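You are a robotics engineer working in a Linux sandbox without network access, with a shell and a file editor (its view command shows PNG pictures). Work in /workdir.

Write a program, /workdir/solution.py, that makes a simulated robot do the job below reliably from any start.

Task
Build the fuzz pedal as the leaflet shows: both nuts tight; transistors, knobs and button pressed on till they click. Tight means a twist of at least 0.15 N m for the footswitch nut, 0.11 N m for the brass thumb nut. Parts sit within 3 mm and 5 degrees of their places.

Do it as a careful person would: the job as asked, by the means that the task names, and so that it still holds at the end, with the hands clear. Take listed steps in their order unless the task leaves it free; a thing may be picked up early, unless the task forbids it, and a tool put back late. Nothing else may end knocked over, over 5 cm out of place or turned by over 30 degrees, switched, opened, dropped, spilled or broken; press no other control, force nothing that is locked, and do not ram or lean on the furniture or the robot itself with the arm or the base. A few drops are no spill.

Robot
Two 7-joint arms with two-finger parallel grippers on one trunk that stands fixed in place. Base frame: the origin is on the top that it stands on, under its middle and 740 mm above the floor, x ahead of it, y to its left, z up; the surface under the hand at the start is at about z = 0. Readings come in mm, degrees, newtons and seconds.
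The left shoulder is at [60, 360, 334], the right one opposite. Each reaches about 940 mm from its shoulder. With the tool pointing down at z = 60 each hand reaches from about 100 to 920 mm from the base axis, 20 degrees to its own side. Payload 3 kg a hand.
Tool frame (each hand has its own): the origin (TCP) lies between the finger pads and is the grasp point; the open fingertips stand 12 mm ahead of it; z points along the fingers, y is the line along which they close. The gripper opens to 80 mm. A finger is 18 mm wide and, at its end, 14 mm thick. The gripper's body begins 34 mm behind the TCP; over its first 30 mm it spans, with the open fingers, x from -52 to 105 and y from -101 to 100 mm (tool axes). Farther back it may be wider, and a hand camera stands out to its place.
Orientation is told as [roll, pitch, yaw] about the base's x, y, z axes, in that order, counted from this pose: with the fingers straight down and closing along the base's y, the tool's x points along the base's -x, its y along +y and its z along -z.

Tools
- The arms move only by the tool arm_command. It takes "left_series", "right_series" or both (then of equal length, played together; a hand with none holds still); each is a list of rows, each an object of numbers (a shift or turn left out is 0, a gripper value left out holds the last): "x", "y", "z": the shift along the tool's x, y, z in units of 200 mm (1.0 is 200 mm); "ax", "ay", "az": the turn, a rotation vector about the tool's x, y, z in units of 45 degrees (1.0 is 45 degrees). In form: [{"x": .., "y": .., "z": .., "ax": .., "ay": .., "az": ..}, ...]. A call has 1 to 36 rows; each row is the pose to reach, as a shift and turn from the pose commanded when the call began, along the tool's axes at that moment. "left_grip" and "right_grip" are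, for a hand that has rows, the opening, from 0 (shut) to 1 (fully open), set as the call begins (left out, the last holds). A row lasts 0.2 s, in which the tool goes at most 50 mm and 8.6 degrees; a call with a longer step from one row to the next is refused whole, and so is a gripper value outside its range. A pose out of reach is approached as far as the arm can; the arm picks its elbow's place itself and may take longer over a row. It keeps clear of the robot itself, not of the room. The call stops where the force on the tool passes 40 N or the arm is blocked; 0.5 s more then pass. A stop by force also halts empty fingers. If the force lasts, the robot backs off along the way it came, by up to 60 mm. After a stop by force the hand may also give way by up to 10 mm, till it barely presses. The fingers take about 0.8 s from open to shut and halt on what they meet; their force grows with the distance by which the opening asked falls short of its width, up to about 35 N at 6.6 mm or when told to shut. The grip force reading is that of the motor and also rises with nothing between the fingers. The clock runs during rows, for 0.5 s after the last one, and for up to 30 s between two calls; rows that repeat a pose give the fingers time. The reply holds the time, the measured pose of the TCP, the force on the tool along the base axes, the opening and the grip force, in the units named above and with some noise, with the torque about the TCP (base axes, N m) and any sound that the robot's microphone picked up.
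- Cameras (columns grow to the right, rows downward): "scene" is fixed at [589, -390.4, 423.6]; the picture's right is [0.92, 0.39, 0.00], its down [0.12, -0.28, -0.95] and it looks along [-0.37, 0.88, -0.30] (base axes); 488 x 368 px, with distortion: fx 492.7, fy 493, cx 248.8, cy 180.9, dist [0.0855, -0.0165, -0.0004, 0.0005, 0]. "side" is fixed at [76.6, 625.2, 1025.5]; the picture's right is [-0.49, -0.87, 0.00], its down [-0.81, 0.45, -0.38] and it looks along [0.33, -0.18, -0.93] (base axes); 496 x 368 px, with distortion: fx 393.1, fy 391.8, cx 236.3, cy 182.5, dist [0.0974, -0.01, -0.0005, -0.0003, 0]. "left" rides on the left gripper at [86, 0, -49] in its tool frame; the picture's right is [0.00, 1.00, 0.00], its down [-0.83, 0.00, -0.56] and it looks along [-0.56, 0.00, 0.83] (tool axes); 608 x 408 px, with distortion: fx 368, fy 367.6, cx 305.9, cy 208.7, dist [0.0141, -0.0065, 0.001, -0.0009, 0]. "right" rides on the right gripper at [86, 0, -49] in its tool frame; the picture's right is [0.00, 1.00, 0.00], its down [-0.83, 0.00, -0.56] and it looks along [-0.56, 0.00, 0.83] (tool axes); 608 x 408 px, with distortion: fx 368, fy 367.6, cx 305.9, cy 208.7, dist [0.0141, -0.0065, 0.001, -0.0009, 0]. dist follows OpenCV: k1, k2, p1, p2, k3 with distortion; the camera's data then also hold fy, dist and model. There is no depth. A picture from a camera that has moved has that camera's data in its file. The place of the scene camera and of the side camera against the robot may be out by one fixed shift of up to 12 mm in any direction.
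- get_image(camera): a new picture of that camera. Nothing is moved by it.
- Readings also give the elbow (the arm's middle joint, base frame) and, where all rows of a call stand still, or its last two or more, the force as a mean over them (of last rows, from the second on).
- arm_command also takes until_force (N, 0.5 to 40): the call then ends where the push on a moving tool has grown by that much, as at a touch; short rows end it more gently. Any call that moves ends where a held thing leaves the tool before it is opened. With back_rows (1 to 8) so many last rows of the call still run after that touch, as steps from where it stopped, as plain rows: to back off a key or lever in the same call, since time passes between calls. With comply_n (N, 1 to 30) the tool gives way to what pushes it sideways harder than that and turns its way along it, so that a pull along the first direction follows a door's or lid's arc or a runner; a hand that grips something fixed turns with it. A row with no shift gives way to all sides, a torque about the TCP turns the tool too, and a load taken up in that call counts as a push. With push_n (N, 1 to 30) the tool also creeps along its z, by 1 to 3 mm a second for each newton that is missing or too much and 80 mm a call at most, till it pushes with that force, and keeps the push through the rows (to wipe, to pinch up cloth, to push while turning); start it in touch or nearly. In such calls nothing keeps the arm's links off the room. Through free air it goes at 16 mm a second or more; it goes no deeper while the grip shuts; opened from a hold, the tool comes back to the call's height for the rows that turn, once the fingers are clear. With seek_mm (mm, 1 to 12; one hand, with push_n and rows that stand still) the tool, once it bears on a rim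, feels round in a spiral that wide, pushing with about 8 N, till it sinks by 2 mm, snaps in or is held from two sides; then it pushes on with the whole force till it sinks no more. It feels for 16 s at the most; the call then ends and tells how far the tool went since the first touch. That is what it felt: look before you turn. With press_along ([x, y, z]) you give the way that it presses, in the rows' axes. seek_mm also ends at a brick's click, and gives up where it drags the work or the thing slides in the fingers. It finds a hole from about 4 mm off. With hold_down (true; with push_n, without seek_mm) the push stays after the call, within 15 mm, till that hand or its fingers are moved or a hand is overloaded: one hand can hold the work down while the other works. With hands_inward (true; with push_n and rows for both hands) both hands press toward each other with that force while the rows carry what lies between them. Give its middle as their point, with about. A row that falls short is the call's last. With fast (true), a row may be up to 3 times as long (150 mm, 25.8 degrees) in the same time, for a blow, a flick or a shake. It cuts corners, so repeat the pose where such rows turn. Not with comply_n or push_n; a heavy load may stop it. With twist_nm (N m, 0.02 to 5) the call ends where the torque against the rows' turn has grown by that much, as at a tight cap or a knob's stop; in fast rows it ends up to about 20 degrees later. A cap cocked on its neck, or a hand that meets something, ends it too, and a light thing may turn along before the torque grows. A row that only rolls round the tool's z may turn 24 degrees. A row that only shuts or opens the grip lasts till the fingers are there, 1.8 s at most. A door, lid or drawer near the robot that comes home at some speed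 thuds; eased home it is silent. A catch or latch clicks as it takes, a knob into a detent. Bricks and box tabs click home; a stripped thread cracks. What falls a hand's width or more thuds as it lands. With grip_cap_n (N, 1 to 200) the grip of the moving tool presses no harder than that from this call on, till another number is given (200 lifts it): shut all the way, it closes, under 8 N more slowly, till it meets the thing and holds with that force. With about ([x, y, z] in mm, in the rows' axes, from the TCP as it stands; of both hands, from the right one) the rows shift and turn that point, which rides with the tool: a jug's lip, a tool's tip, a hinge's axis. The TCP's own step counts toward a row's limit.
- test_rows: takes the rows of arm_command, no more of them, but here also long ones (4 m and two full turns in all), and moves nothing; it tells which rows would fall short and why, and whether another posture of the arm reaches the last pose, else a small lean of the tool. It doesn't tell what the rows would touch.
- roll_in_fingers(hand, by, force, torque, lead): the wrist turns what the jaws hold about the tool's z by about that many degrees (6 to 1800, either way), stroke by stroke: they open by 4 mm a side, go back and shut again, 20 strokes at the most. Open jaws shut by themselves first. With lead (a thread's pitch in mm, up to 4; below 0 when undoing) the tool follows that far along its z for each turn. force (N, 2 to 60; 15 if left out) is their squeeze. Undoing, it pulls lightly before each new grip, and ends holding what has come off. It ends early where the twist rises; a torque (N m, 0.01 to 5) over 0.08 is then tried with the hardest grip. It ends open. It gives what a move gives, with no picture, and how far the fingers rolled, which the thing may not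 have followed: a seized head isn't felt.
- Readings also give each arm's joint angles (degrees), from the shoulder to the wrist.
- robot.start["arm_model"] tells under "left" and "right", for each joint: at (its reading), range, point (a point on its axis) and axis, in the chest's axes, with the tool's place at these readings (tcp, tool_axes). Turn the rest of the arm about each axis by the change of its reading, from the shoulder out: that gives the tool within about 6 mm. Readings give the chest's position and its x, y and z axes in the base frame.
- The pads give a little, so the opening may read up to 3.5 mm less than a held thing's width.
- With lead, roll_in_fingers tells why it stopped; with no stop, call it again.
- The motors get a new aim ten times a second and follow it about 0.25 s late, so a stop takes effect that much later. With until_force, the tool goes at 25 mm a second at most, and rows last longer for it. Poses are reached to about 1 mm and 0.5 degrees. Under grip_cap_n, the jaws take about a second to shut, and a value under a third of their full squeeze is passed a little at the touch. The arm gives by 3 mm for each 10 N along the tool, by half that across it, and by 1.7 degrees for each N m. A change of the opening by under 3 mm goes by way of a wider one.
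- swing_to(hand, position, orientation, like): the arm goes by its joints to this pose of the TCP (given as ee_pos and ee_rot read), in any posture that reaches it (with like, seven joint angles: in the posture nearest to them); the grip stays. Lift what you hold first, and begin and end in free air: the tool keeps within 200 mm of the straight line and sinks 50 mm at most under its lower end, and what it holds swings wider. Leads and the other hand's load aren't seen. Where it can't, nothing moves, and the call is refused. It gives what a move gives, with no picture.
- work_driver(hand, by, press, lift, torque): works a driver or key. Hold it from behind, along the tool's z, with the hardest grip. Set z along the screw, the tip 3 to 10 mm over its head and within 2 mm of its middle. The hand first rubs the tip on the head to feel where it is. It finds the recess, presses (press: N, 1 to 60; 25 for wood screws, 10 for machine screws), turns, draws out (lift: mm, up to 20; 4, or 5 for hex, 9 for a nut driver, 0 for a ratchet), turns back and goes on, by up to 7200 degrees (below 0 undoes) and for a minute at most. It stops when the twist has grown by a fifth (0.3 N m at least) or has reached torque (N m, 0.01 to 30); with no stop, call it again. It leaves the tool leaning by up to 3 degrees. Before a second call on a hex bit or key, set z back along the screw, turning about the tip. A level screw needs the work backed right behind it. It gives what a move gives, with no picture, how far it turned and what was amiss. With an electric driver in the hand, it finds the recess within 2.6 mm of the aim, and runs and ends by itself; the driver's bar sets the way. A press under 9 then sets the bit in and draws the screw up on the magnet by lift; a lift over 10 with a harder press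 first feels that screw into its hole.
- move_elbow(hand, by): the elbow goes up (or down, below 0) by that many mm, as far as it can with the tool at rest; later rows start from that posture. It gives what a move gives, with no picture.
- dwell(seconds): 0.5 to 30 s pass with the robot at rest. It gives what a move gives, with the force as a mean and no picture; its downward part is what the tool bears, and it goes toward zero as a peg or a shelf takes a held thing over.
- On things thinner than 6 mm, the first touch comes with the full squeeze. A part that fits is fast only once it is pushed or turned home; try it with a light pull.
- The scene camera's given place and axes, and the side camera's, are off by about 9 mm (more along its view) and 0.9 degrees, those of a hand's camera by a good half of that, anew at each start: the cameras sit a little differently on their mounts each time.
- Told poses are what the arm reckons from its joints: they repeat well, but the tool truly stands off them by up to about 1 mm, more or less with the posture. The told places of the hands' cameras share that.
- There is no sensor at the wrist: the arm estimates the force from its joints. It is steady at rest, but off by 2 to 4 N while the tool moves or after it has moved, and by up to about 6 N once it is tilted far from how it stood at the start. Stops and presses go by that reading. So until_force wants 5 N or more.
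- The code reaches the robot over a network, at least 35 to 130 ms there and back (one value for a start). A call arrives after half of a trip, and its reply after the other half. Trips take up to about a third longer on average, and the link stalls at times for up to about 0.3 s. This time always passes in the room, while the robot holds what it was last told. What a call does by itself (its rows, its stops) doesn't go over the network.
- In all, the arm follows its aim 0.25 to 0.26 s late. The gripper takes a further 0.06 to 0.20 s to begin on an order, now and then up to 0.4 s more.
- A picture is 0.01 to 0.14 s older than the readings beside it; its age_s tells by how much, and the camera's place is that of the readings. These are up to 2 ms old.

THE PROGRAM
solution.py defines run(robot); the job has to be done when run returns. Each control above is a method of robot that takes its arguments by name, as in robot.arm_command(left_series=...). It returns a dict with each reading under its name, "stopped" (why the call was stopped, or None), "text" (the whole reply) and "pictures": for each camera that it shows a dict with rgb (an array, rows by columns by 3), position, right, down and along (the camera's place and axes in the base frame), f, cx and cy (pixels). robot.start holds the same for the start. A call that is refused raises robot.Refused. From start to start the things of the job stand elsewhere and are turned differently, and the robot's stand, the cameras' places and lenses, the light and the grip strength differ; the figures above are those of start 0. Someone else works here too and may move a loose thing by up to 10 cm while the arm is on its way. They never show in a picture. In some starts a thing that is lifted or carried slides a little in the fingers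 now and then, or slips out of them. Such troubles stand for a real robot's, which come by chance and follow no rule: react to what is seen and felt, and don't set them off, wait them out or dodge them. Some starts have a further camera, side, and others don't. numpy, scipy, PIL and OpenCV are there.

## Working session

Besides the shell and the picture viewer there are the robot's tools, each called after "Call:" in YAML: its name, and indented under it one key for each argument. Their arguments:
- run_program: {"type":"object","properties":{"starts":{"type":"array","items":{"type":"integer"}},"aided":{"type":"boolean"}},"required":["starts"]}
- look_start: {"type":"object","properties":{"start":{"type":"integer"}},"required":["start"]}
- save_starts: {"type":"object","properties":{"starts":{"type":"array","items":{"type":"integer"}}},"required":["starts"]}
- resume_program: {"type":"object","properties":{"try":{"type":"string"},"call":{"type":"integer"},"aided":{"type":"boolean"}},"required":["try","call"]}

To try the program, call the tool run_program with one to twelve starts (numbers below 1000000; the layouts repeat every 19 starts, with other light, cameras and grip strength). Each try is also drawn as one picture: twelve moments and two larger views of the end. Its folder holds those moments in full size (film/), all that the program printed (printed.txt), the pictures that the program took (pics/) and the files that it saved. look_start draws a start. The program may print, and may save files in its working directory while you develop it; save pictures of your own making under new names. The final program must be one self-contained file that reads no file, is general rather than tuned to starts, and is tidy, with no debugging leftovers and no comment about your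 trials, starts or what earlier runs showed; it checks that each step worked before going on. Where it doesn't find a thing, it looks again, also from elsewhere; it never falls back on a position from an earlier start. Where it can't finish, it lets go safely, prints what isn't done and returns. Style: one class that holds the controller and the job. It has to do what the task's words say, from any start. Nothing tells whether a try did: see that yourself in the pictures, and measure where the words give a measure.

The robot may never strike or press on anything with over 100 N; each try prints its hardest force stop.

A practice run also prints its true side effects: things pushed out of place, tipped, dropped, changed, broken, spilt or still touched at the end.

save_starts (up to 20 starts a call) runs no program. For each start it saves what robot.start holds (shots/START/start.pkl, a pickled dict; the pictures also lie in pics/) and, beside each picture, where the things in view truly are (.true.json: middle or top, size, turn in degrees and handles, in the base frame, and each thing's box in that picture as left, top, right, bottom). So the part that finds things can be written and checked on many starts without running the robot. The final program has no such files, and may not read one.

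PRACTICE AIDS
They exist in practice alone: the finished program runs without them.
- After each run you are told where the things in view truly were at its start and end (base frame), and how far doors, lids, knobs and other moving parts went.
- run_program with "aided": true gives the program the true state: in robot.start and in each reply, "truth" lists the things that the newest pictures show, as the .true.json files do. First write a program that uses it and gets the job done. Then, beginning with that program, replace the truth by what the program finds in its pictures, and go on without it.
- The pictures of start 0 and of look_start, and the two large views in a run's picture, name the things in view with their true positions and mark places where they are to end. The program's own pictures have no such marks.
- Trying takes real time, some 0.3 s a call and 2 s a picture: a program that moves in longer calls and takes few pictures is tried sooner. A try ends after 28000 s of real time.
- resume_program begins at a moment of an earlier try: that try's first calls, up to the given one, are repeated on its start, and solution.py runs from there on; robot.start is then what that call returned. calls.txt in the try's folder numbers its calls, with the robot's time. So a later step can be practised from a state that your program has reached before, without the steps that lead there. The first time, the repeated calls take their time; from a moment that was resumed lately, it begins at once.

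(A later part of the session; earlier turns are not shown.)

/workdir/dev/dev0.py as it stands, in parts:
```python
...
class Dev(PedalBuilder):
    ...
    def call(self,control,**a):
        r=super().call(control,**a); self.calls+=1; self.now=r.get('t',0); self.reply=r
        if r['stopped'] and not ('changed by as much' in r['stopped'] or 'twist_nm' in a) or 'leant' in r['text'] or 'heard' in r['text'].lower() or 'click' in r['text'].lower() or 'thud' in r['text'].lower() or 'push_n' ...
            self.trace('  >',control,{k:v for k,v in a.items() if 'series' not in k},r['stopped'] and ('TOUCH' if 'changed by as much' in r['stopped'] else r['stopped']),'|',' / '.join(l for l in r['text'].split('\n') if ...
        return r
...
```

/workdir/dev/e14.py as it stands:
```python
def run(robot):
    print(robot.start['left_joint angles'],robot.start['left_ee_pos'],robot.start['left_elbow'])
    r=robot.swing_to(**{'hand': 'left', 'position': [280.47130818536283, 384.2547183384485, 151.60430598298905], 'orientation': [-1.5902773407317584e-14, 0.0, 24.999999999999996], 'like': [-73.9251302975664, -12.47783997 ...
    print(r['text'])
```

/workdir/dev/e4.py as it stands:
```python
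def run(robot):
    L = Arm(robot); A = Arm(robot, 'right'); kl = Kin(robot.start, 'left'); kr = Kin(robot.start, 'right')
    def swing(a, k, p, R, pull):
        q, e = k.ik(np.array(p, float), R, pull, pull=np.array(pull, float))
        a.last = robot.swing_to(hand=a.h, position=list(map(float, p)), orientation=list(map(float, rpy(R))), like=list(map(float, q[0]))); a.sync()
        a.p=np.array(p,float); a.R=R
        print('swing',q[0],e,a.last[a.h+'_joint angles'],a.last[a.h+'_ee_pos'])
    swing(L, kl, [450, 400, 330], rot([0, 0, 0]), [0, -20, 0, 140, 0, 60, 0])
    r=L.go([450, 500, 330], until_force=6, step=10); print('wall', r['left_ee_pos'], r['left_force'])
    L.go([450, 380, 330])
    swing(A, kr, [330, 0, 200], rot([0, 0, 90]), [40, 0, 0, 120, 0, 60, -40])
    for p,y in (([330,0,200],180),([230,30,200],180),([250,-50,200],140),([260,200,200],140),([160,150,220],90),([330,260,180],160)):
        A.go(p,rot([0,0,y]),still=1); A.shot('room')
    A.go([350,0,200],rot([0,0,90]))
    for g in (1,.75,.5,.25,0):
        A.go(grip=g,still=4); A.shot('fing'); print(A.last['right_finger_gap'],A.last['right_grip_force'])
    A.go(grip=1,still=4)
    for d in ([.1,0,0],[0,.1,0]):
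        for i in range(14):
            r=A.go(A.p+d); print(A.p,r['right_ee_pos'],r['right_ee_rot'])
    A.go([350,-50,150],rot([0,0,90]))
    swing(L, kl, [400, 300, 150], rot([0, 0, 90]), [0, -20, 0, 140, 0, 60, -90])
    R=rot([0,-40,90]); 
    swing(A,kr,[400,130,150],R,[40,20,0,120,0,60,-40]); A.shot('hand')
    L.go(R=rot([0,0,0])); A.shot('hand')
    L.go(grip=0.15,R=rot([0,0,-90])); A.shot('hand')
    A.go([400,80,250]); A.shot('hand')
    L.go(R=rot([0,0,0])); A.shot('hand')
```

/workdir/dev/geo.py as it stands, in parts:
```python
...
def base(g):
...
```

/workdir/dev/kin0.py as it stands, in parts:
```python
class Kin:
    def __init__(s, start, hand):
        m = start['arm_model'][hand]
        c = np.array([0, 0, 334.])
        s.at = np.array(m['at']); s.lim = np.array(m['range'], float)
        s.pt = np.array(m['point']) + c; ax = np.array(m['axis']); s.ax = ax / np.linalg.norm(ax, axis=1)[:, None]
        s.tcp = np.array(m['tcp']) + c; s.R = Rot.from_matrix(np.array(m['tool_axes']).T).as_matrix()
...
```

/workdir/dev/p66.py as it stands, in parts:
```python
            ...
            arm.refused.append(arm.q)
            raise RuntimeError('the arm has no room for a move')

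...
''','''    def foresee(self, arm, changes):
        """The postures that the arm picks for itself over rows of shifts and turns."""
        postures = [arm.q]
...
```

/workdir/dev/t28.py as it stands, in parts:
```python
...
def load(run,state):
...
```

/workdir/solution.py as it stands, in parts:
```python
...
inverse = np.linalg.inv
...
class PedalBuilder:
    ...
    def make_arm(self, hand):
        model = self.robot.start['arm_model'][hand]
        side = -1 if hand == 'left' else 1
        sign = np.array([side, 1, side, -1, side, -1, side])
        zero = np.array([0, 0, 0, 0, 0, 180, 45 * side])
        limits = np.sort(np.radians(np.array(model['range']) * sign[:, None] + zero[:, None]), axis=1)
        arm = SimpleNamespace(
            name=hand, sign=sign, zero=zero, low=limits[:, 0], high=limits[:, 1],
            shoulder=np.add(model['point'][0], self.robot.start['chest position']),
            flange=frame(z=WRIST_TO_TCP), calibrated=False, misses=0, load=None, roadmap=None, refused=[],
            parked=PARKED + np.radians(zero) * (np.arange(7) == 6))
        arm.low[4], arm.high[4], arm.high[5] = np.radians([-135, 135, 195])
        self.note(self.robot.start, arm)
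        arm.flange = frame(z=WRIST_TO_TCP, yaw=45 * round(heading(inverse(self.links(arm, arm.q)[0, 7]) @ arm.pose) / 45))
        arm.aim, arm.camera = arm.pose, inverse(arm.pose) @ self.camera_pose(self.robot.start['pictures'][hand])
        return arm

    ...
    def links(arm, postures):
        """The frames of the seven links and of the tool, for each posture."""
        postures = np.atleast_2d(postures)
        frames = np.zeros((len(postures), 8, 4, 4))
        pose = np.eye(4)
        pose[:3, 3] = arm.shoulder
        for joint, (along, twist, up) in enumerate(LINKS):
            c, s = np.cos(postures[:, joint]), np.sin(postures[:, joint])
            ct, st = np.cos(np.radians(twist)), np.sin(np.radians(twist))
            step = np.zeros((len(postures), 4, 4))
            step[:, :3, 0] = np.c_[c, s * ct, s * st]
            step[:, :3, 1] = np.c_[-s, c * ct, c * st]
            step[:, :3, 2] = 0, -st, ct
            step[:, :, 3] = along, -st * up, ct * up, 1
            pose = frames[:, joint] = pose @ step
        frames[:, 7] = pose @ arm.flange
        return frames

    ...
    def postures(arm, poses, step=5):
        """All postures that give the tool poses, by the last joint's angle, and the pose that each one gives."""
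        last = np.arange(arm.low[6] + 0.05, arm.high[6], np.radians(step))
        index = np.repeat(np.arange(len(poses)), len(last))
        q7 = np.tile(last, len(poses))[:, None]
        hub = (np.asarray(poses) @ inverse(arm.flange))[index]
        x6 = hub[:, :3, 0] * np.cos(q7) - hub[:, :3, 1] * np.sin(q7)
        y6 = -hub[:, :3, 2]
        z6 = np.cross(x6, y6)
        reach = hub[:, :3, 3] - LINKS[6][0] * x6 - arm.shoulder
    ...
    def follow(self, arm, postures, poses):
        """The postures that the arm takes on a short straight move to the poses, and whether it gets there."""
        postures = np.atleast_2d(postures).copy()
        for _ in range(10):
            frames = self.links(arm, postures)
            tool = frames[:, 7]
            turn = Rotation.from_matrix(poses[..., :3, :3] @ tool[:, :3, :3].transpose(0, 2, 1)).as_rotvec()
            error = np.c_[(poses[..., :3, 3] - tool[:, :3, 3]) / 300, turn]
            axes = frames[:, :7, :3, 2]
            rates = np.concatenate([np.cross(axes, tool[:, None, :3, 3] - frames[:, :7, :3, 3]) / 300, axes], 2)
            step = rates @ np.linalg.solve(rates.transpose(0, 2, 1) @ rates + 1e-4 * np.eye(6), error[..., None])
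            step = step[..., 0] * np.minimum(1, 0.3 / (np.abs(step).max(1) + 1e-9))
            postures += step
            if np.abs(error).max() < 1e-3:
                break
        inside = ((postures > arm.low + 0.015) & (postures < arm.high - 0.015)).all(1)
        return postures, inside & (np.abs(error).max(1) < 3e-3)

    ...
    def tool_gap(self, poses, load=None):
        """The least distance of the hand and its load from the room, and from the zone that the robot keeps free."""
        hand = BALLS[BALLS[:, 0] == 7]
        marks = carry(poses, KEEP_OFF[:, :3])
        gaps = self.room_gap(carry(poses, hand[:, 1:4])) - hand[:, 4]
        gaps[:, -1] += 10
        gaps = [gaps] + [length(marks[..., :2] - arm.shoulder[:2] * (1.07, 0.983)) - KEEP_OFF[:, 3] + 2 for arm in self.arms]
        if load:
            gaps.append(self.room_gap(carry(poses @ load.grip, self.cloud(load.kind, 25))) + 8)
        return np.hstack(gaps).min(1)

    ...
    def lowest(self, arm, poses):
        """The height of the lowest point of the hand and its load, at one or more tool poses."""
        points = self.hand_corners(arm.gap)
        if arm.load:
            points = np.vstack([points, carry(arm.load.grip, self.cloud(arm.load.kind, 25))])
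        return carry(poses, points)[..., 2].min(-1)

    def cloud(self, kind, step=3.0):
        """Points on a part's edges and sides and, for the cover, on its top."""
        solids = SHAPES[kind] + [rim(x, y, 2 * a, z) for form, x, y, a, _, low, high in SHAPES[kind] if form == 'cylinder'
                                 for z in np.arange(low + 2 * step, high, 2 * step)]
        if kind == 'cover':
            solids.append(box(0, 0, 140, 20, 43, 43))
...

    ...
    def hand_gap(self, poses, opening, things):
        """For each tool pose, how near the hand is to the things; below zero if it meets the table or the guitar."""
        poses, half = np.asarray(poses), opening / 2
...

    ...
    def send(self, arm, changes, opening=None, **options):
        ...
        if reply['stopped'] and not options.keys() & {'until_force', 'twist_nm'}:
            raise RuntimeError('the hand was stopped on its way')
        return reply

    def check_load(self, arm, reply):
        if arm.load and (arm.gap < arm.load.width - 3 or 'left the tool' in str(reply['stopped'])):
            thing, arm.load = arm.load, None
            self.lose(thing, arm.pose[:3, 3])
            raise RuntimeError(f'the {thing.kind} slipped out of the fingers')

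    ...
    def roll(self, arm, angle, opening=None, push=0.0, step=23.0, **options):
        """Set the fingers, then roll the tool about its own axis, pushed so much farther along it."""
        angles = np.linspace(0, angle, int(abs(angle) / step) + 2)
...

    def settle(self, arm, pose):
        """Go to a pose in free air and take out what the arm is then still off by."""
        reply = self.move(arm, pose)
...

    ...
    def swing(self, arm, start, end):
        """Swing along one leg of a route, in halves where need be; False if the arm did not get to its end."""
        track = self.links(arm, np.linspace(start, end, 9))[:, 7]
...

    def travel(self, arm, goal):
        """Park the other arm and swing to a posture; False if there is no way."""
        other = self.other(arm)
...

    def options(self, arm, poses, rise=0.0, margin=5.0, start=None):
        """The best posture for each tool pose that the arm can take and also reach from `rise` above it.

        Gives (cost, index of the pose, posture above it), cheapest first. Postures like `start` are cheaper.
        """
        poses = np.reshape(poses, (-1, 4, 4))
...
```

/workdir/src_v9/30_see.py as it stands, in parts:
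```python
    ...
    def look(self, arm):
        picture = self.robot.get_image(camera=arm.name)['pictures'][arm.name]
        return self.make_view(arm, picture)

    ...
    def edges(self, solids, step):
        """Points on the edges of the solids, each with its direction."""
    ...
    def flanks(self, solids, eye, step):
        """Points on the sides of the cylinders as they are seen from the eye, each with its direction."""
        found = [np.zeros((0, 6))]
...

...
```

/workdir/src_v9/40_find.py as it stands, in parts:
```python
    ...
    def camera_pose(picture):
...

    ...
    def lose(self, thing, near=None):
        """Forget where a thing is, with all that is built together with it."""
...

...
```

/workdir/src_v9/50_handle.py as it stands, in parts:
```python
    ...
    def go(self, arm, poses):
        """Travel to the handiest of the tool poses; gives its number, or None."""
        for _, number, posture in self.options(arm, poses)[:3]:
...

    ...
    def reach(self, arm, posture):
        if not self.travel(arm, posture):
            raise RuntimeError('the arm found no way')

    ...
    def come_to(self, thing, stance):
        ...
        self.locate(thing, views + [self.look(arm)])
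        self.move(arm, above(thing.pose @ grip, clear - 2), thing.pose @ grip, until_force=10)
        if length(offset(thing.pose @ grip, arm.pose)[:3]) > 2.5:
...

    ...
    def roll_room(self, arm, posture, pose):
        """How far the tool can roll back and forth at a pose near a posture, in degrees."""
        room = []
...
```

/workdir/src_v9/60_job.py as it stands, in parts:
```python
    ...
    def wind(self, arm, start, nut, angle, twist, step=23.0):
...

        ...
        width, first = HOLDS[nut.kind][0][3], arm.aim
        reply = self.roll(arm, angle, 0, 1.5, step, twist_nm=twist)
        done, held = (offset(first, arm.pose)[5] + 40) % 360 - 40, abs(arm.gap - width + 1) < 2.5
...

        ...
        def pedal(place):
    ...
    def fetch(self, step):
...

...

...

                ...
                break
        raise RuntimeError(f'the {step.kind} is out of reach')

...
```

```bash
mkdir -p /workdir/final && cd /workdir/final && cat > 00_head.py <<'E'
"""Build the fuzz pedal as its leaflet shows.

The hand cameras find the parts by their colours and measure them by fitting their edges. Each step of the leaflet
is then planned, done by feel and checked. What goes wrong is a setback, after which the step starts afresh.

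Lengths are in mm, and poses are 4 x 4 matrices in the base frame. A part's frame has its origin under its middle,
z up and x towards the end of the pedal that carries the tall stud.
"""
import heapq
from functools import cache
from itertools import islice
from types import SimpleNamespace

import cv2
import numpy as np
from numpy.linalg import inv as inverse
from scipy.spatial.transform import Rotation

BOTH = (1, -1)
HANDS = ('left', 'right')
FIXED = (0, 0, 0, 0, 0, 0)
DOWN = np.diag([-1.0, 1.0, -1.0, 1.0])


# -------------------------------------------------------------------- geometry

def box(x, y, size_x, size_y, low, high):
    return ('box', x, y, size_x / 2, size_y / 2, low, high)


def cylinder(x, y, diameter, low, high, top_diameter=None):
    return ('cylinder', x, y, diameter / 2, (top_diameter or diameter) / 2, low, high)


def rim(x, y, diameter, height):
    return ('rim', x, y, diameter / 2, diameter / 2, height, height)


def frame(x=0.0, y=0.0, z=0.0, yaw=0.0, pitch=0.0, roll=0.0):
    pose = np.eye(4)
    pose[:3, :3] = Rotation.from_euler('xyz', [roll, pitch, yaw], degrees=True).as_matrix()
    pose[:3, 3] = x, y, z
    return pose


def nudge(vector):
    """The pose made of a shift and a rotation vector in degrees."""
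    pose = np.eye(4)
    pose[:3, :3] = cv2.Rodrigues(np.radians(np.array(vector[3:], float)))[0]
    pose[:3, 3] = vector[:3]
    return pose


def offset(start, end):
    """Shift and rotation vector (degrees) from one pose to another, along the first one's axes."""
    change = inverse(start) @ end
    return np.r_[change[:3, 3], Rotation.from_matrix(change[:3, :3]).as_rotvec(degrees=True)]


def carry(pose, points):
    """Points given in the frame of one pose, or of each of several, as they lie in the outer frame."""
    moved = points @ np.swapaxes(pose[..., :3, :3], -1, -2)
    return moved + (pose[:3, 3] if pose.ndim == 2 else pose[:, None, :3, 3])


def above(pose, rise):
    """The tool pose drawn back along the fingers till it is so much higher."""
    pose = np.array(pose)
    pose[..., :3, 3] += pose[..., :3, 2] * rise / np.minimum(pose[..., 2:3, 2], -0.5)
    return pose


def turned(pose, axis, angle):
    """The pose turned about an upright axis through a point."""
    return frame(*axis, angle) @ frame(*-axis) @ pose


def heading(pose):
    return np.degrees(np.arctan2(pose[1, 0], pose[0, 0]))


def length(vectors):
    return np.sqrt((np.asarray(vectors) ** 2).sum(-1))


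def solid(*gaps):
    """Signed distance from a box, given the distances from its faces."""
    gaps = np.array(gaps)
    return np.sqrt((np.maximum(gaps, 0) ** 2).sum(0)) + np.minimum(gaps.max(0), 0)


def attitude(pose):
    """1 for a part that stands, 0 for one that lies on its side, -1 for one that stands on its head."""
    return int(round(pose[2, 2]))


def resting(kind, up):
    """A part's pose in some attitude, from the point under its middle; one that lies has its top towards x."""
    _, _, _, radius, _, _, height = SHAPES[kind][0]
    dome = 2 if kind == 'button' else 0
    return {1: np.eye(4), 0: frame(-height / 2, 0, radius, pitch=90), -1: frame(z=height + dome, roll=180)}[up]


def model(kind, pose):
    """A stand-in for a thing of some kind at a pose."""
    return SimpleNamespace(kind=kind, pose=pose)


def among(thing, things):
    return any(thing is other for other in things)


def by_cost(choices):
    return sorted(choices, key=lambda choice: choice.cost)


# -------------------------------------------------------------------- the robot and the room

# The arm's links as (offset along x, twist about x, offset along z).
LINKS = [(0, 0, 0), (0, -90, 0), (0, 90, 316), (82.5, 90, 0), (-82.5, -90, 384), (0, 90, 0), (88, 90, 0)]
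WRIST_TO_TCP = 207
PARKED = np.radians([0, -30, 0, -105, 0, 90, 0])
# Balls that cover the arm, as (link, x, y, z, radius); link 7 is the hand.
BALLS = np.array(
    [(0, 0, y, z, r) for y, z, r in ((-75, 0, 60), (-30, -50, 60), (0, -120, 60), (0, -180, 60))]
    + [(1, 0, y, z, r) for y, z, r in ((0, 75, 60), (-55, 35, 60), (-120, 0, 60), (-175, 0, 60))]
    + [(2, 0, 0, -85, 58), (2, 45, 30, -40, 56), (2, 82, 58, 0, 58)]
    + [(3, 0, 0, 56, 58), (3, -45, 45, 30, 56), (3, -82, 95, 0, 60)]
    + [(4, 0, 0, -220, 60), (4, 0, 45, -170, 50), (4, 0, 82, -120, 36), (4, 0, 92, -65, 40), (4, 0, 75, 0, 56)]
    + [(5, 0, 0, 5, 54), (5, 85, 32, 0, 52), (5, 88, -15, 0, 48), (6, 0, 0, 75, 48)]
    + [(7, 0, y, z, r) for y in (-74, -38, 0, 38, 74) for z, r in ((-62, 30), (-95, 33))]
    + [(7, 0, 64, -122, 30), (7, 0, -64, -122, 30), (7, -28, 0, -62, 30), (7, -28, 0, -92, 30)]
    + [(7, 93, 0, -72, 25), (7, 50, 0, -100, 20), (7, 0, 0, -8, 20)], float)
INNER_BALLS, OUTER_BALLS, MOVING_BALLS = slice(0, 9), slice(18, None), slice(4, None)
HAND_CORNERS = np.array([(-52, y, z) for y in (-22, 0, 22) for z in (-46, -100)] + [(93.5, 0, -48), (112, 0, -80)]
                        + [(x, y, -38) for x in (-28, 28) for y in range(-100, 101, 25)])
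# Points of the hand, and how far the robot keeps each from the axis of an arm's column.
KEEP_OFF = np.array([(x, y * side, z, r) for side in BOTH for x, y, z, r in (
    (0, 78, -49, 122), (-2, 82, -96, 118), (106, 9, -70, 103), (-47, 14, -49, 103), (9, 0, -126, 154), (0, 15, 0, 85))])

# The hands keep this far from the wall and the leaflet (x, y) only until the cameras have measured both.
CLOSEST_WALL = 530.0
CLOSEST_LEAFLET = (450, 600)
WALL_GAP = 12  # between the table's edge and the wall
WORK_WIDTH = 720  # of the table beside the wall; a guitar lies beyond it
GUITAR_HEIGHT = 36
LEAFLET_LEAN = np.radians(27)
LEAFLET_HALF_WIDTH = 210
LEAFLET_HEIGHT = 268

# -------------------------------------------------------------------- the parts

SHAPES = {
    'base': [box(0, 0, 180, 64, 2.5, 6), box(-62, 0, 27.8, 27.8, 6, 24.7), box(-62, 0, 21.6, 21.6, 24.7, 24.7),
             cylinder(-14, 0, 6, 6, 43), cylinder(70, 0, 6, 6, 55.8)]
    + [cylinder(x, 20 * side, 5, 6, 26) for x in (-4, 64) for side in BOTH]
    + [box(30 + 26.6 * end, 0, 2.8, 33.6, 6, 13.7) for end in BOTH]
    + [box(30 + 20.1 * end, 15.4 * side, 15.8, 2.8, 6, 13.7) for end in BOTH for side in BOTH],
    'battery': [box(0, 0, 48.5, 26.5, 0, 17.5)],
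    'board': [box(0, 0, 103, 46, 0, 1.65), rim(-41.5, 0, 7.8, 1.65), rim(42.5, 0, 7.8, 1.65)]
    + [piece for side in BOTH for piece in (
        cylinder(-17.5, 13.5 * side, 16, 1.65, 6.1), rim(-17.5, 13.5 * side, 10.45, 6.1),
        cylinder(10.5, 14.5 * side, 15.8, 1.65, 18.15), cylinder(10.5, 14.5 * side, 6, 18.15, 34.8))],
    'transistor': [cylinder(0, 0, 9.5, 0, 14.3)],
    'spacer': [cylinder(0, 0, 13, 0, 16.4), rim(0, 0, 7, 16.4), rim(0, 0, 7, -0.1)],
    'footswitch': [box(0, 0, 19.6, 19.6, 0, 27), cylinder(0, 0, 11.2, 27, 40), cylinder(0, 0, 7.7, 40, 49)],
    'cover': [box(0, 0, 172, 56, 0, 43), rim(-62, 0, 13.4, 43), rim(70, 0, 7.5, 43),
              rim(38, 14.5, 8.75, 43), rim(38, -14.5, 8.75, 43)],
    'thumb nut': [cylinder(0, 0, 15.6, 0, 10), rim(0, 0, 6.7, 10), rim(0, 0, 6.7, -0.1)],
    'footswitch nut': [cylinder(0, 0, 23.2, 0, 8.4), rim(0, 0, 12.6, 8.4), rim(0, 0, 12.6, -0.1)],
    'knob': [cylinder(0, 0, 17, 0, 14.5, 15), rim(0, 0, 11.3, 14.6), rim(0, 0, 6.8, -0.1)],
    'button': [cylinder(0, 0, 22, 0, 10), rim(0, 0, 8.5, -0.1)],
    'guitar knob': [cylinder(0, 0, 23.5, 0, 15, 22), rim(0, 0, 17.2, 15.5)],
    'guitar switch tip': [cylinder(0, 0, 12, 0, 17.2, 6.4)],
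}
LARGE = ('cover', 'board', 'base')
BLIND_HOLES = ('knob', 'button')
STRANGERS = ['guitar knob'] * 3 + ['guitar switch tip']
# The turns in which a part looks the same; a part that is not listed is round.
SYMMETRY = {'base': (0,), 'battery': (0,), 'board': (0,), 'cover': (0,), 'footswitch': (0, 90, 180, 270)}
ANY_TURN = tuple(range(0, 360, 15))

# The colours of each kind of thing and where they show; the first one is where the search for it starts.
PAINT = {
    'cover': [('yellow', rim(-42, 0, 8, 43)), ('yellow', box(0, 0, 164, 49, 43, 43)),
              ('plain', box(0, 0, 220, 104, 22, 22))],
    'base': [('dark', rim(-62, 0, 8, 18)), ('dark', box(-62, 0, 24.5, 24.5, 24, 24)),
             ('dark', box(3.4, 0, 0.1, 30, 12, 12)), ('dark', box(56.6, 0, 0.1, 30, 12, 12)),
             ('not dark', box(-62, 0, 46, 54, 6, 6))],
    'board': [('green', rim(32, 0, 4, 1)), ('green', box(0, 0, 97, 40, 1, 1)), ('plain', box(0, 0, 115, 58, 0, 0)),
              ('light', rim(-17.5, 13.5, 13.2, 6)), ('light', rim(-17.5, -13.5, 13.2, 6))],
    'battery': [('green', rim(16, 0, 4, 17.5)), ('green', box(0, 0, 42, 22, 17.5, 17.5))],
    'footswitch': [('blue', rim(0, 0, 16, 14)), ('blue', box(0, 0, 17, 17, 26, 26))],
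    'transistor': [('red', rim(0, 0, 4, 12))],
    'thumb nut': [('yellow', rim(0, 0, 12, 9))],
    'spacer': [('light', rim(0, 0, 10, 16.7))],
    'knob': [('light', rim(0, 0, 13.5, 14))],
    'footswitch nut': [('odd', rim(0, 0, 19, 9)), ('plain', rim(0, 0, 19, 9))],
    'button': [('dark', rim(0, 0, 17, 9)), ('dark', rim(0, 0, 7, 11))],
    'guitar knob': [('dark', rim(0, 0, 21.5, 12))],
    'guitar switch tip': [('light', rim(0, 0, 4, 14))],
}
# Further colours that show when a thing stands alone on the table.
PAINT_ALONE = {
    'cover': [('dark', rim(-62, 0, 3, 43))],
    'base': [('plain', box(30, 0, 24, 14, 6, 6))],
    'board': [],
    'battery': [('plain', box(0, 0, 68, 46, 9, 9))],
    'footswitch': [('plain', rim(0, 0, 50, 14))],
    'transistor': [('plain', rim(0, 0, 24, 8))],
    'thumb nut': [('plain', rim(0, 0, 28, 5))],
    'spacer': [('not light', rim(0, 0, 2, 16.7)), ('not light', rim(0, 0, 24, 14))],
    'knob': [('not light', rim(0, 0, 28, 10)), ('not dark', rim(0, 0, 4, 14.7))],
    'footswitch nut': [('not light', rim(0, 0, 4, 9)), ('not odd', rim(0, 0, 42, 4))],
    'button': [('not dark', rim(0, 0, 38, 5))],
    'guitar knob': [('not dark', rim(0, 0, 9, 15)), ('not dark', rim(0, 0, 42, 7))],
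    'guitar switch tip': [('not light', rim(0, 0, 20, 10))],
}
# Points that are white on the battery's label, and green when it lies the other way round.
LABEL = np.array([(x, y, 17.5) for x, y in ((-5.5, 5), (2.5, 8), (2.5, 2.3), (-1, 2.2), (-2.7, -5), (2, -6.7))])

# How a part is held: where (x, y), how far the fingertips stay over its foot, its width there, and the hand's turns.
HOLDS = {
    'base': [(-14, 0, 30, 6, ANY_TURN[::2])],
    'battery': [(0, 0, 4, 26.5, (0, 180))],
    'board': [(10.5, 0, 5, 44.8, (0, 180))],
    'transistor': [(0, 0, 6.5, 9.6, (0,))],
    'spacer': [(0, 0, 5, 13, (0,))],
    'footswitch': [(0, 0, 10, 19.8, (0,))],
    'cover': [(-34, 0, 20, 56, (0,)), (34, 0, 20, 56, (180,))],
    'thumb nut': [(0, 0, 2.5, 16, (0,))],
    'footswitch nut': [(0, 0, 2.5, 24, (0,))],
    'knob': [(0, 0, 3, 16.5, (0,))],
    'button': [(0, 0, 2.5, 22, (0,))],
}
# Further holds that serve to fetch a part from a tight corner, but not to fit it.
SPARE_HOLDS = {
    'base': [(-62, 0, 10, 27.8, (0, 90, 180, 270)), (70, 0, 40, 6, ANY_TURN[::2])],
    'battery': [(0, 0, 4, 48, (90, 270)), (14, 0, 4, 26.5, (0, 180)), (-14, 0, 4, 26.5, (0, 180))],
    'board': [(10.5, 14.5 * side, 20, 6, ANY_TURN[::2]) for side in BOTH],
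    'transistor': [(0, 0, 2, 9.6, (0,))],
    'spacer': [(0, 0, 2, 13, (0,))],
    'footswitch': [(0, 0, 28, 11.8, (0, 22, 45, 68))],
    'cover': [(x, 0, 20, 56, (0, 180)) for x in (0, 54, -54, 74, -74)],
}

# The leaflet's steps: the part, what it goes on, its seat there, how far over the seat it is still clear, and how.
STEPS = [SimpleNamespace(kind=kind, host=host, seat=frame(*seat), entry=entry, way=way)
         for kind, host, seat, entry, way in (
             ('battery', 'base', (30, 0, 6), 8, 'lay'),
             ('board', 'base', (27.5, 0, 26), 31, 'lay'),
             ('transistor', 'board', (-17.5, 13.5, 1.65), 4.5, 'press'),
             ('transistor', 'board', (-17.5, -13.5, 1.65), 4.5, 'press'),
             ('spacer', 'base', (-14, 0, 27.65), 16.5, 'lay'),
             ('spacer', 'base', (70, 0, 27.65), 29.5, 'lay'),
             ('footswitch', 'base', (-62, 0, 18), 7, 'lay'),
             ('cover', 'base', (0, 0, 6), 62, 'lay'),
             ('thumb nut', 'cover', (70, 0, 43), 8, 'screw'),
             ('footswitch nut', 'cover', (-62, 0, 43), 20, 'screw'),
             ('knob', 'cover', (38, 14.5, 45), 11, 'press'),
             ('knob', 'cover', (38, -14.5, 45), 11, 'press'),
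             ('button', 'cover', (-62, 0, 54), 9, 'press'))]
TIGHT = {'thumb nut': 0.11, 'footswitch nut': 0.15}  # N m
NUT_HEIGHT = {'thumb nut': 11.0, 'footswitch nut': 9.0}
THREAD_PITCH = 1.0
THREAD_LENGTH = 5.5

# -------------------------------------------------------------------- ways of working

HOVER = 72  # how far over a grip the hand begins and ends its straight way
TRAVEL_FLOOR = 74  # over all that stands on the table
RAKE = 75  # how far the cover is drawn out of a corner
# Leans of the hand, each with how far the part then stands ahead of the grasp point.
LEANS = [(0, 0), (-18, 0), (20, 0), (-34, 0), (40, 0), (-34, 4), (55, 4), (-34, 7), (55, 7), (58, 7), (55, 9), (62, 9)]
# Leans of the hand for taking a part that lies on its side and for standing it up; it rights itself by the rest.
TUMBLES = [(-34, 45), (45, -34)]
# Where a part is tried, from the middle of its seat, when it meets a rim.
PECKS = [(0, 0), (1, 0), (-1, 0), (0, 1), (0, -1), (1.4, 1), (-1.4, -1), (1.4, -1), (-1.4, 1), (2.2, 0), (-2.2, 0)]
# How far over its seat a part may have been left, for each way of fitting it.
SEAT_RISES = {'lay': (0,), 'press': (1, 4), 'screw': (1, 4, 7)}
SEARCH_TURNS = {**dict.fromkeys(SYMMETRY, (-6, -3, 0, 3, 6)), 'footswitch': range(-42, 45, 7)}
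# Views that calibrate a camera: the hand's turn and lean, and where the target lies in the camera's frame.
CALIBRATION_VIEWS = [(0, 0, (-70, -20, 200)), (0, 0, (70, -20, 200)), (60, 30, (0, 0, 200)), (120, 0, (0, -55, 170)),
                     (180, 25, (-70, -20, 210)), (180, 25, (70, -20, 210)), (240, 0, (0, 25, 220)),
                     (300, 30, (0, -45, 190))]
DEPTH_ERRORS = (-24, -16, -8, 0, 8, 16, 24)  # of a camera that is not yet calibrated
TIGHTENING_STROKES = 42
TWIST_ERROR = 0.25  # N m by which the twist may be misread
ATTEMPTS = 30  # at one step
REPEATS = 7  # of the very same setback


class PedalBuilder:
    """Controls both arms, finds the parts with the hand cameras and builds the pedal.

    A thing has a `pose` (None while it is lost), a `seat` (its pose on the base, once it is built in), `near` (where
    it was when it was last lost) and `misfits` (how often it was tried in a seat since). A thing in a hand also has a
    `grip`, its pose in the tool's frame. `whim` grows with the setbacks of a step and makes the plans vary.
    """

    def __init__(self, robot):
        self.robot = robot
        self.wall, self.leaflet = CLOSEST_WALL, frame(*CLOSEST_LEAFLET)
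        self.things = [SimpleNamespace(kind=kind, pose=None, seat=None, near=None, misfits=0)
                       for kind in ['base'] + [step.kind for step in STEPS] + STRANGERS]
        self.base = self.things[0]
        self.base.seat = np.eye(4)
        self.random, self.whim = np.random.default_rng(1), 0.0
        self.known_edges, self.fittings, self.reserved = {}, [], []
        self.todo, self.resumed = list(STEPS), None
        self.arms = [self.make_arm(hand) for hand in HANDS]

E
cat > 20_arm.py <<'E'
    # ---------------------------------------------------------------- kinematics

    def make_arm(self, hand):
        """An arm's state. Its postures are joint angles in radians, counted alike for both arms."""
        start = self.robot.start
        joints = start['arm_model'][hand]
        side = -1 if hand == 'left' else 1
        sign = np.array([side, 1, side, -1, side, -1, side])
        zero = np.array([0, 0, 0, 0, 0, 180, 45 * side])
        limits = np.sort(np.radians(np.array(joints['range']) * sign[:, None] + zero[:, None]), axis=1)
        arm = SimpleNamespace(
            name=hand, sign=sign, zero=zero, low=limits[:, 0], high=limits[:, 1],
            shoulder=np.add(joints['point'][0], start['chest position']), flange=frame(z=WRIST_TO_TCP),
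            parked=np.r_[PARKED[:6], np.radians(zero[6])], roadmap=None, refused=[],
            calibrated=False, misses=0, load=None)
        arm.low[4], arm.high[4], arm.high[5] = np.radians([-135, 135, 195])
        self.note(start, arm)
        twist = heading(inverse(self.links(arm, arm.q)[0, 7]) @ arm.pose)
        arm.flange = frame(z=WRIST_TO_TCP, yaw=45 * round(twist / 45))
        arm.aim, arm.camera = arm.pose, inverse(arm.pose) @ self.camera_pose(start['pictures'][hand])
        return arm

    def other(self, arm):
        return next(each for each in self.arms if each is not arm)

    @staticmethod
    def idle(arm):
        return np.abs(arm.q - arm.parked).max() < 0.3

    @staticmethod
    def links(arm, postures):
        """The frames of the seven links and of the tool, for each posture."""
        postures = np.atleast_2d(postures)
        frames = np.zeros((len(postures), 8, 4, 4))
        pose = np.eye(4)
        pose[:3, 3] = arm.shoulder
        for joint, (along, twist, up) in enumerate(LINKS):
            c, s = np.cos(postures[:, joint]), np.sin(postures[:, joint])
            ct, st = np.cos(np.radians(twist)), np.sin(np.radians(twist))
            step = np.zeros((len(postures), 4, 4))
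            step[:, :3, 0] = np.c_[c, s * ct, s * st]
            step[:, :3, 1] = np.c_[-s, c * ct, c * st]
            step[:, :3, 2] = 0, -st, ct
            step[:, :, 3] = along, -st * up, ct * up, 1
            pose = frames[:, joint] = pose @ step
        frames[:, 7] = pose @ arm.flange
        return frames

    @staticmethod
    def postures(arm, poses, step=5):
        """All postures that give the tool poses, by the last joint's angle, and the pose that each one gives."""
        last = np.arange(arm.low[6] + 0.05, arm.high[6], np.radians(step))
        index = np.repeat(np.arange(len(poses)), len(last))
        q7 = np.tile(last, len(poses))[:, None]
        hub = (np.asarray(poses) @ inverse(arm.flange))[index]
        x6 = hub[:, :3, 0] * np.cos(q7) - hub[:, :3, 1] * np.sin(q7)
        y6 = -hub[:, :3, 2]
        z6 = np.cross(x6, y6)
        reach = hub[:, :3, 3] - LINKS[6][0] * x6 - arm.shoulder
        bend, upper, fore = LINKS[3][0], LINKS[2][2], LINKS[4][2]
        a, b = np.hypot(upper, bend), np.hypot(fore, bend)
        found = []

        def dot(u, v):
            return (u * v).sum(1, keepdims=True)

        with np.errstate(invalid='ignore', divide='ignore'):
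            q4 = np.arccos((a * a + b * b - dot(reach, reach)) / (2 * a * b))
            q4 += np.arctan2(upper, bend) + np.arctan2(fore, bend) - 2 * np.pi
            across = bend * (np.cos(q4) - 1) + upper * np.sin(q4)
            along = fore - bend * np.sin(q4) + upper * np.cos(q4)
            spread = np.arccos(along / np.hypot(dot(reach, x6), dot(reach, y6)))
            for wrist in BOTH:
                q6 = (np.arctan2(dot(reach, x6), dot(reach, y6)) + wrist * spread + 1) % (2 * np.pi) - 1
                z5 = x6 * np.sin(q6) + y6 * np.cos(q6)
                x4 = (reach - along * z5) / across
                q5 = np.arctan2(dot(x4, z6), dot(x4, x6 * np.cos(q6) - y6 * np.sin(q6)))
                z3, x3 = x4 * np.sin(q4) + z5 * np.cos(q4), x4 * np.cos(q4) - z5 * np.sin(q4)
                for lean in BOTH:
                    q1, q2 = np.arctan2(lean * z3[:, 1:2], lean * z3[:, :1]), lean * np.arccos(z3[:, 2:])
                    x2 = np.c_[np.cos(q1) * np.cos(q2), np.sin(q1) * np.cos(q2), -np.sin(q2)]
                    q3 = np.arctan2(x3[:, 1:2] * np.cos(q1) - x3[:, :1] * np.sin(q1), dot(x3, x2))
                    found.append(np.c_[q1, q2, q3, q4, q5, q6, q7])
        found, index = np.vstack(found), np.tile(index, 4)
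        valid = ((found > arm.low + 0.04) & (found < arm.high - 0.04)).all(1)
        return found[valid], index[valid]

    def follow(self, arm, postures, poses):
        """The postures that the arm takes on a short straight move to the poses, and whether it gets there."""
        postures = np.atleast_2d(postures).copy()
        for _ in range(10):
            frames = self.links(arm, postures)
            tool, axes = frames[:, 7], frames[:, :7, :3, 2]
            turn = Rotation.from_matrix(poses[..., :3, :3] @ tool[:, :3, :3].transpose(0, 2, 1)).as_rotvec()
            error = np.c_[(poses[..., :3, 3] - tool[:, :3, 3]) / 300, turn]
            rates = np.concatenate([np.cross(axes, tool[:, None, :3, 3] - frames[:, :7, :3, 3]) / 300, axes], 2)
            step = rates @ np.linalg.solve(rates.transpose(0, 2, 1) @ rates + 1e-4 * np.eye(6), error[..., None])
            postures += step[..., 0] * np.minimum(1, 0.3 / (np.abs(step).max(1) + 1e-9))
            if np.abs(error).max() < 1e-3:
                break
        inside = ((postures > arm.low + 0.015) & (postures < arm.high - 0.015)).all(1)
        return postures, inside & (np.abs(error).max(1) < 3e-3)

    # ---------------------------------------------------------------- clearances

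    def balls(self, arm, postures):
        """The middles of the balls that cover the arm, for each posture."""
        frames = self.links(arm, postures)[:, BALLS[:, 0].astype(int)]
        return (frames[..., :3, :3] @ BALLS[:, 1:4, None])[..., 0] + frames[..., :3, 3]

    def cloud(self, kind, step=3.0):
        """Points on a part's edges and sides and, for the cover, on its top."""
        solids = SHAPES[kind] + [rim(x, y, 2 * radius, z) for form, x, y, radius, _, low, high in SHAPES[kind]
                                 if form == 'cylinder' for z in np.arange(low + 2 * step, high, 2 * step)]
        if kind == 'cover':
            solids.append(box(0, 0, 140, 20, 43, 43))
        return self.edges(solids, step)[:, :3]

    @staticmethod
    def hand_corners(opening):
        """The outermost points of the hand; the last four are those of the fingertips."""
        return np.vstack([HAND_CORNERS] + [(x, side * (opening / 2 + 14), 12) for x in (-9, 9) for side in BOTH])

    def room_gap(self, points):
        """Distance of points from the walls, the leaflet, the robot's mast and the feet of both arms."""
        x, y, z = np.moveaxis(points, -1, 0)
        u, v, _ = np.moveaxis(carry(inverse(self.leaflet), points), -1, 0)
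        walls = [self.wall - y, y + 540, self.leaflet[0, 3] + 205 - x]
        leaflet = solid(z * np.sin(LEAFLET_LEAN) - u * np.cos(LEAFLET_LEAN), v - LEAFLET_HALF_WIDTH, z - LEAFLET_HEIGHT)
        mast = [solid(np.hypot(x, y) - 50, z - 70), np.hypot(x + 15 + 0.1 * z, y) - 28,
                solid(np.abs(x + 24) - 96, np.abs(y) - 28, np.abs(z - 92) - 16)]
        feet = []
        for arm in self.arms:
            ahead, aside = x - arm.shoulder[0], y - arm.shoulder[1]
            feet.append(solid(np.hypot(ahead - np.clip(ahead, -90, 0), aside) - 73 + 0.08 * z.clip(0, 140), z - 140))
            feet.append(solid(np.abs(ahead + 70) - 88, np.abs(aside) - 94, z - 22))
        return np.min([*walls, leaflet, *mast, *feet], 0)

    def tool_gap(self, poses, load=None):
        """The least distance of the hand and its load from the room, and from the zone that the robot keeps free."""
        hand, marks = BALLS[BALLS[:, 0] == 7], carry(poses, KEEP_OFF[:, :3])
        gaps = [self.room_gap(carry(poses, hand[:, 1:4])) - hand[:, 4]]
        gaps[0][:, -1] += 10  # the fingers are thinner than their ball
        gaps += [length(marks[..., :2] - arm.shoulder[:2] * (1.07, 0.983)) - KEEP_OFF[:, 3] + 2 for arm in self.arms]
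        if load:
            gaps.append(self.room_gap(carry(poses @ load.grip, self.cloud(load.kind, 25))) + 8)
        return np.hstack(gaps).min(1)

    def arm_gap(self, arm, postures, beside=None):
        """The least distance of the arm from the room, itself and the other arm, which is parked or else `beside`."""
        postures, other = np.atleast_2d(postures), self.other(arm)
        balls, radius, limb = self.balls(arm, postures), BALLS[:, 4], (BALLS[:, 0] > 0) & (BALLS[:, 0] < 7)
        gap = (np.minimum(self.room_gap(balls[:, limb]), balls[:, limb, 2] - 25) - radius[limb]).min(1)
        unfolded = np.degrees(postures[:, 3] - 0.3 * postures[:, 4]) + 179
        gap = np.min([gap, self.wall - 60 - balls[:, 0, 1], 5 + 6 * unfolded], 0)
        others = self.balls(other, other.parked if beside is None else beside)
        for mine, theirs, sizes in ((OUTER_BALLS, balls[:, INNER_BALLS], radius[INNER_BALLS] + 8),
                                    (MOVING_BALLS, others, radius + 5)):
            own = balls[:, mine]
            square = (own ** 2).sum(2)[:, :, None] + (theirs ** 2).sum(2)[:, None] - 2 * own @ theirs.transpose(0, 2, 1)
            gap = np.minimum(gap, (np.sqrt(square.clip(0)) - radius[mine, None] - sizes).min((1, 2)))
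        return np.minimum(gap, self.tool_gap(self.links(arm, postures)[:, 7], arm.load))

    def hand_gap(self, poses, opening, things):
        """For each tool pose, how near the hand is to the things; below zero if it meets the table or the guitar."""
        poses, half = np.asarray(poses), opening / 2
        _, y, z = np.moveaxis(carry(poses, self.hand_corners(opening)), -1, 0)
        z[:, :-4] -= GUITAR_HEIGHT * (y[:, :-4] < self.wall - WORK_WIDTH - 10)
        gaps = np.where(z.min(1) > 0.8, 100.0, -1.0)
        for thing in things:
            near = (length(thing.pose[:3, 3] - poses[:, :3, 3]) < 300) & (gaps > 0)
            points = carry(thing.pose, self.cloud(thing.kind))
            x, y, z = np.moveaxis((points - poses[near, None, :3, 3]) @ poses[near, :3, :3], -1, 0)
            y = np.abs(y)
            finger = solid(np.abs(x) - 9, np.abs(y - half - 7) - 7, z - 12)
            knuckle = solid(np.abs(x) - 11, np.abs(y - half - 15) - 11, z + 10)
            palm = solid(np.abs(x) - 32, y - 102, z + 34)
            camera = solid(np.abs(x - 26) - 78, y - 22, z + 46)
            wrist = solid(np.hypot(x, y) - 58, z + 110)
            gaps[near] = np.minimum(gaps[near], np.min([finger, knuckle, palm, camera, wrist], (0, 2)))
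        return gaps

    def lowest(self, arm, poses):
        """The height of the lowest point of the hand and its load, at one or more tool poses."""
        points = self.hand_corners(arm.gap)
        if arm.load:
            points = np.vstack([points, carry(arm.load.grip, self.cloud(arm.load.kind, 25))])
        return carry(poses, points)[..., 2].min(-1)

    # ---------------------------------------------------------------- moving

    @staticmethod
    def note(reply, arm):
        roll, pitch, yaw = reply[arm.name + '_ee_rot']
        arm.pose = frame(*reply[arm.name + '_ee_pos'], yaw, pitch, roll) @ DOWN
        arm.q = np.radians(np.array(reply[arm.name + '_joint angles']) * arm.sign + arm.zero)
        arm.gap = reply[arm.name + '_finger_gap']

    def call(self, control, **arguments):
        reply = getattr(self.robot, control)(**arguments)
        for arm in self.arms:
            self.note(reply, arm)
        return reply

    def check_load(self, arm, reply):
        if arm.load and (arm.gap < arm.load.width - 3 or 'left the tool' in str(reply['stopped'])):
            thing, arm.load = arm.load, None
            self.lose(thing, arm.pose[:3, 3])
            raise RuntimeError(f'the {thing.kind} slipped out of the fingers')

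    def foresee(self, arm, changes):
        """The postures that the arm picks for itself over rows of shifts and turns."""
        postures = [arm.q]
        for change in changes:
            postures.append(self.follow(arm, postures[-1], arm.aim @ nudge(change))[0][0])
        return postures

    def send(self, arm, changes, opening=None, **options):
        """Play rows of shifts and turns, unless the arm would touch something; gives the robot's reply."""
        postures = self.foresee(arm, changes)
        gaps = self.arm_gap(arm, postures, self.other(arm).q)
        if gaps.min() < min(-10, gaps[0] - 3):
            arm.refused += postures
            raise RuntimeError('the arm has no room for a move')
        options[arm.name + '_series'] = [dict(zip(('x', 'y', 'z', 'ax', 'ay', 'az'), row.tolist()))
                                         for row in np.array(changes) / np.repeat([200, 45], 3)]
        if opening is not None:
            options[arm.name + '_grip'] = float(np.clip(opening / 80, 0, 1))
        reply = self.call('arm_command', **options)
        arm.aim = arm.pose if reply['stopped'] or 'out of reach' in reply['text'] else arm.aim @ nudge(changes[-1])
        self.check_load(arm, reply)
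        if reply['stopped'] and not options.keys() & {'until_force', 'twist_nm'}:
            raise RuntimeError('the hand was stopped on its way')
        return reply

    def move(self, arm, *poses, step=35.0, opening=None, **options):
        """Take the tool straight to one pose after the other, in shorter rows where the joints would swing far."""
        for fineness in (1, 2, 4):
            rows = [np.zeros(6)]
            for pose in poses:
                leg = offset(arm.aim, pose) - rows[-1]
                count = fineness * np.ceil(max(length(leg[:3]) / step, length(leg[3:]) / 7))
                rows += list(rows[-1] + np.linspace(0, 1, int(np.clip(count, 1, 36 // len(poses))) + 1)[1:, None] * leg)
            if np.abs(np.diff(self.foresee(arm, rows), axis=0)).max() < 0.25:
                break
        return self.send(arm, rows[1:], opening, **options)

    def set_fingers(self, arm, opening):
        self.send(arm, [FIXED], opening)

    def roll(self, arm, angle, opening=None, push=0.0, step=23.0, **options):
        """Set the fingers, then roll the tool about its own axis, pushed so much farther along it."""
        angles = np.linspace(0, angle, int(abs(angle) / step) + 2)
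        rows = [FIXED] + [(0, 0, push * (1 + abs(turn) / 600), 0, 0, turn) for turn in angles]
        return self.send(arm, rows, opening, **options)

    def settle(self, arm, pose):
        """Go to a pose in free air and take out what the arm is then still off by."""
        self.move(arm, pose)
        for _ in range(2):
            error = offset(arm.pose, pose)
            if length(error[:2]) < 0.6 and abs(error[2]) < 1.5 and length(error[3:]) < 0.5:
                break
            self.move(arm, arm.aim @ nudge(error))

    @staticmethod
    def allowed(arm, postures):
        """Which postures are not like one that the arm failed to take."""
        return np.all([np.abs(postures - old).max(1) > 0.35 for old in arm.refused] + [np.ones(len(postures))], 0)

    def travel_gap(self, arm, postures):
        heights = self.lowest(arm, self.links(arm, postures)[:, 7])
        return np.minimum(self.arm_gap(arm, postures, self.other(arm).q), heights - TRAVEL_FLOOR + 20)

    def waypoints(self, arm, ends):
        """The two ends of a way, then postures in free air through which it may lead."""
        if arm.roadmap is None:
            random, side = np.random.default_rng(0), np.sign(arm.shoulder[1])
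            poses = [frame(x, y * side, z, yaw) @ DOWN for x, y, z, yaw in
                     random.uniform([150, -100, 200, -180], [560, 480, 620, 180], (400, 4))]
            arm.roadmap = random.permutation(self.postures(arm, poses, 25)[0])[:900]
        nodes, tools = [arm.parked[None], arm.roadmap], self.links(arm, ends)[:, 7]
        for shift in ((0, 0, 30), (0, 0, 60), (0, 0, 130), (60, 0, 100), (-50, 0, 100), (60, -60, 100), (60, 60, 100)):
            lifted, reached = self.follow(arm, ends, frame(*shift) @ tools)
            nodes.append(lifted[reached])
        nodes = np.vstack(nodes)
        return np.vstack([ends, nodes[(self.travel_gap(arm, nodes) > 25) & self.allowed(arm, nodes)]])

    def route(self, arm, goal):
        """Postures by which the arm can swing to the goal, clear of everything and with a load kept low, or None."""
        ends, weights = np.array([arm.q, goal]), np.array([1.5, 1.5, 1.5, 1.2, 1, 1, 0.5])
        nodes, margin = self.waypoints(arm, ends), min(20.0, self.travel_gap(arm, ends).min() - 2)
        remaining, heights = length((nodes - goal) * weights), self.links(arm, nodes)[:, 7, 2, 3]
        tolls = 0.3 + bool(arm.load) * (heights - heights[:2].max()).clip(0) / 100
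        queue, parents = [(0.0, 0.0, 0, 0)], {}
        for _ in range(4000):
            if not queue:
                break
            _, cost, node, parent = heapq.heappop(queue)
            if node in parents:
                continue
            leg = np.linspace(nodes[parent], nodes[node], int(np.abs(nodes[node] - nodes[parent]).max() / 0.05) + 2)
            near = np.minimum(length(leg - ends[0]), length(leg - ends[1]))
            if node and (self.travel_gap(arm, leg) < np.minimum(20, margin + 30 * near)).any():
                continue
            parents[node] = parent
            if node == 1:
                path = [1]
                while path[0]:
                    path.insert(0, parents[path[0]])
                return nodes[path]
            costs = cost + length((nodes - nodes[node]) * weights) + tolls
            for after in np.r_[1, np.argsort(costs + remaining)[:30], np.argsort(costs)[:30]]:
                heapq.heappush(queue, (costs[after] + 1.5 * remaining[after], costs[after], after, node))
        return None

    def swing(self, arm, start, end):
        """Swing along one leg of a route, in halves where need be; False if the arm did not get to its end."""
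        def in_halves():
            middle = (start + end) / 2
            return np.abs(end - start).max() > 0.3 and self.swing(arm, start, middle) and self.swing(arm, middle, end)

        track = self.links(arm, np.linspace(start, end, 9))[:, 7]
        goal, points = track[-1], track[:, :3, 3]
        bow, dip = length(points - np.linspace(points[0], points[-1], 9)), points[[0, -1], 2].min() - points[:, 2]
        if bow.max() >= 120 or dip.max() >= 30:
            return in_halves()
        angles = Rotation.from_matrix((goal @ DOWN)[:3, :3]).as_euler('xyz', degrees=True)
        try:
            reply = self.call('swing_to', hand=arm.name, position=points[-1].tolist(), orientation=angles.tolist(),
                              like=((np.degrees(end) - arm.zero) * arm.sign).tolist())
        except self.robot.Refused:
            return in_halves()
        there = not reply['stopped'] and length(offset(arm.pose, goal)[:3]) < 8
        arm.aim = goal if there else arm.pose
        self.check_load(arm, reply)
        return there

    def travel(self, arm, goal):
        """Park the other arm and swing to a posture; False if there is no way."""
        other = self.other(arm)
        if goal is not arm.parked and not self.idle(other) and not self.travel(other, other.parked):
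            return False
        for _ in range(3):
            if np.abs(arm.q - goal).max() < 0.01:
                return True
            path = self.route(arm, goal)
            if path is None:
                break
            missed = next((end for start, end in zip(path, path[1:]) if not self.swing(arm, start, end)), None)
            if missed is None:
                return True
            if (missed == goal).all():
                break
            arm.refused.append(missed)
        arm.refused.append(goal)
        return False

    def reach(self, arm, posture):
        if not self.travel(arm, posture):
            raise RuntimeError('the arm found no way')

    def options(self, arm, poses, rise=0.0, margin=5.0, start=None):
        """The best posture for each tool pose that the arm can take and also reach from `rise` above it.

        Gives (cost, index of the pose, posture above it), cheapest first. Postures like `start` are cheaper.
        """
        poses = np.reshape(poses, (-1, 4, 4))
        free = np.flatnonzero(self.tool_gap(poses) > margin) if len(poses) else []
        if not len(free):
            return []
        low, index = self.postures(arm, poses[free], 5 if len(free) < 40 else 10)
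        if not len(low):
            return []
        index, slack = free[index], np.minimum(low - arm.low, arm.high - low)
        cost = (np.clip(0.45 - slack, 0, None) ** 2).sum(1) * 25 + 0.25 * (low[:, [2, 4]] ** 2).sum(1)
        cost += 8 * np.clip(low[:, 3] + 0.8, 0, None) + self.whim * self.random.random(len(poses))[index]
        cost += 0.12 * length(low - arm.q) if start is None else 0.6 * length((low - start) * (1, 1, 1, 1, 1, 1, 0.3))
        gap = np.concatenate([self.arm_gap(arm, low[first:first + 500]) for first in range(0, len(low), 500)])
        cost += ((45 - gap).clip(0) / 20) ** 2 + ((15 - gap).clip(0) / 4) ** 2
        order = np.lexsort((cost, index))
        order = order[gap[order] > margin]
        order = order[np.arange(len(order)) - np.searchsorted(index[order], index[order]) < 8]  # eight for each pose
        high, index, cost = low[order], index[order], cost[order]
        if rise and len(order):
            for share in (0.5, 1):
                high, reached = self.follow(arm, high, above(poses[index], rise * share))
                cost = np.where(reached & (self.arm_gap(arm, high) > margin), cost, np.inf)
        cost += 3 * (np.abs(high - low[order]).max(1, initial=0) - 0.7).clip(0)
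        best, usable = {}, np.flatnonzero(np.isfinite(cost) & self.allowed(arm, high))
        for i in usable[np.argsort(cost[usable])]:
            best.setdefault(index[i], (cost[i], index[i], high[i]))
        return list(best.values())

    def go(self, arm, poses):
        """Travel to the handiest of the tool poses; gives its number, or None."""
        for _, number, posture in self.options(arm, poses)[:3]:
            if self.travel(arm, posture):
                return number
        return None

    def roll_room(self, arm, posture, pose):
        """How far the tool can roll back and forth at a pose near a posture, in degrees."""
        room = []
        for way in (-10, 10):
            turn, now = 0, posture
            while abs(turn) < 140:
                now, reached = self.follow(arm, now, pose @ frame(yaw=turn + way))
                if not reached[0] or abs(now[0, 6]) > 2.6 or self.arm_gap(arm, now)[0] < 12:
                    break
                turn += way
            room.append(turn)
        return room

E
```

```text
(no output)
```

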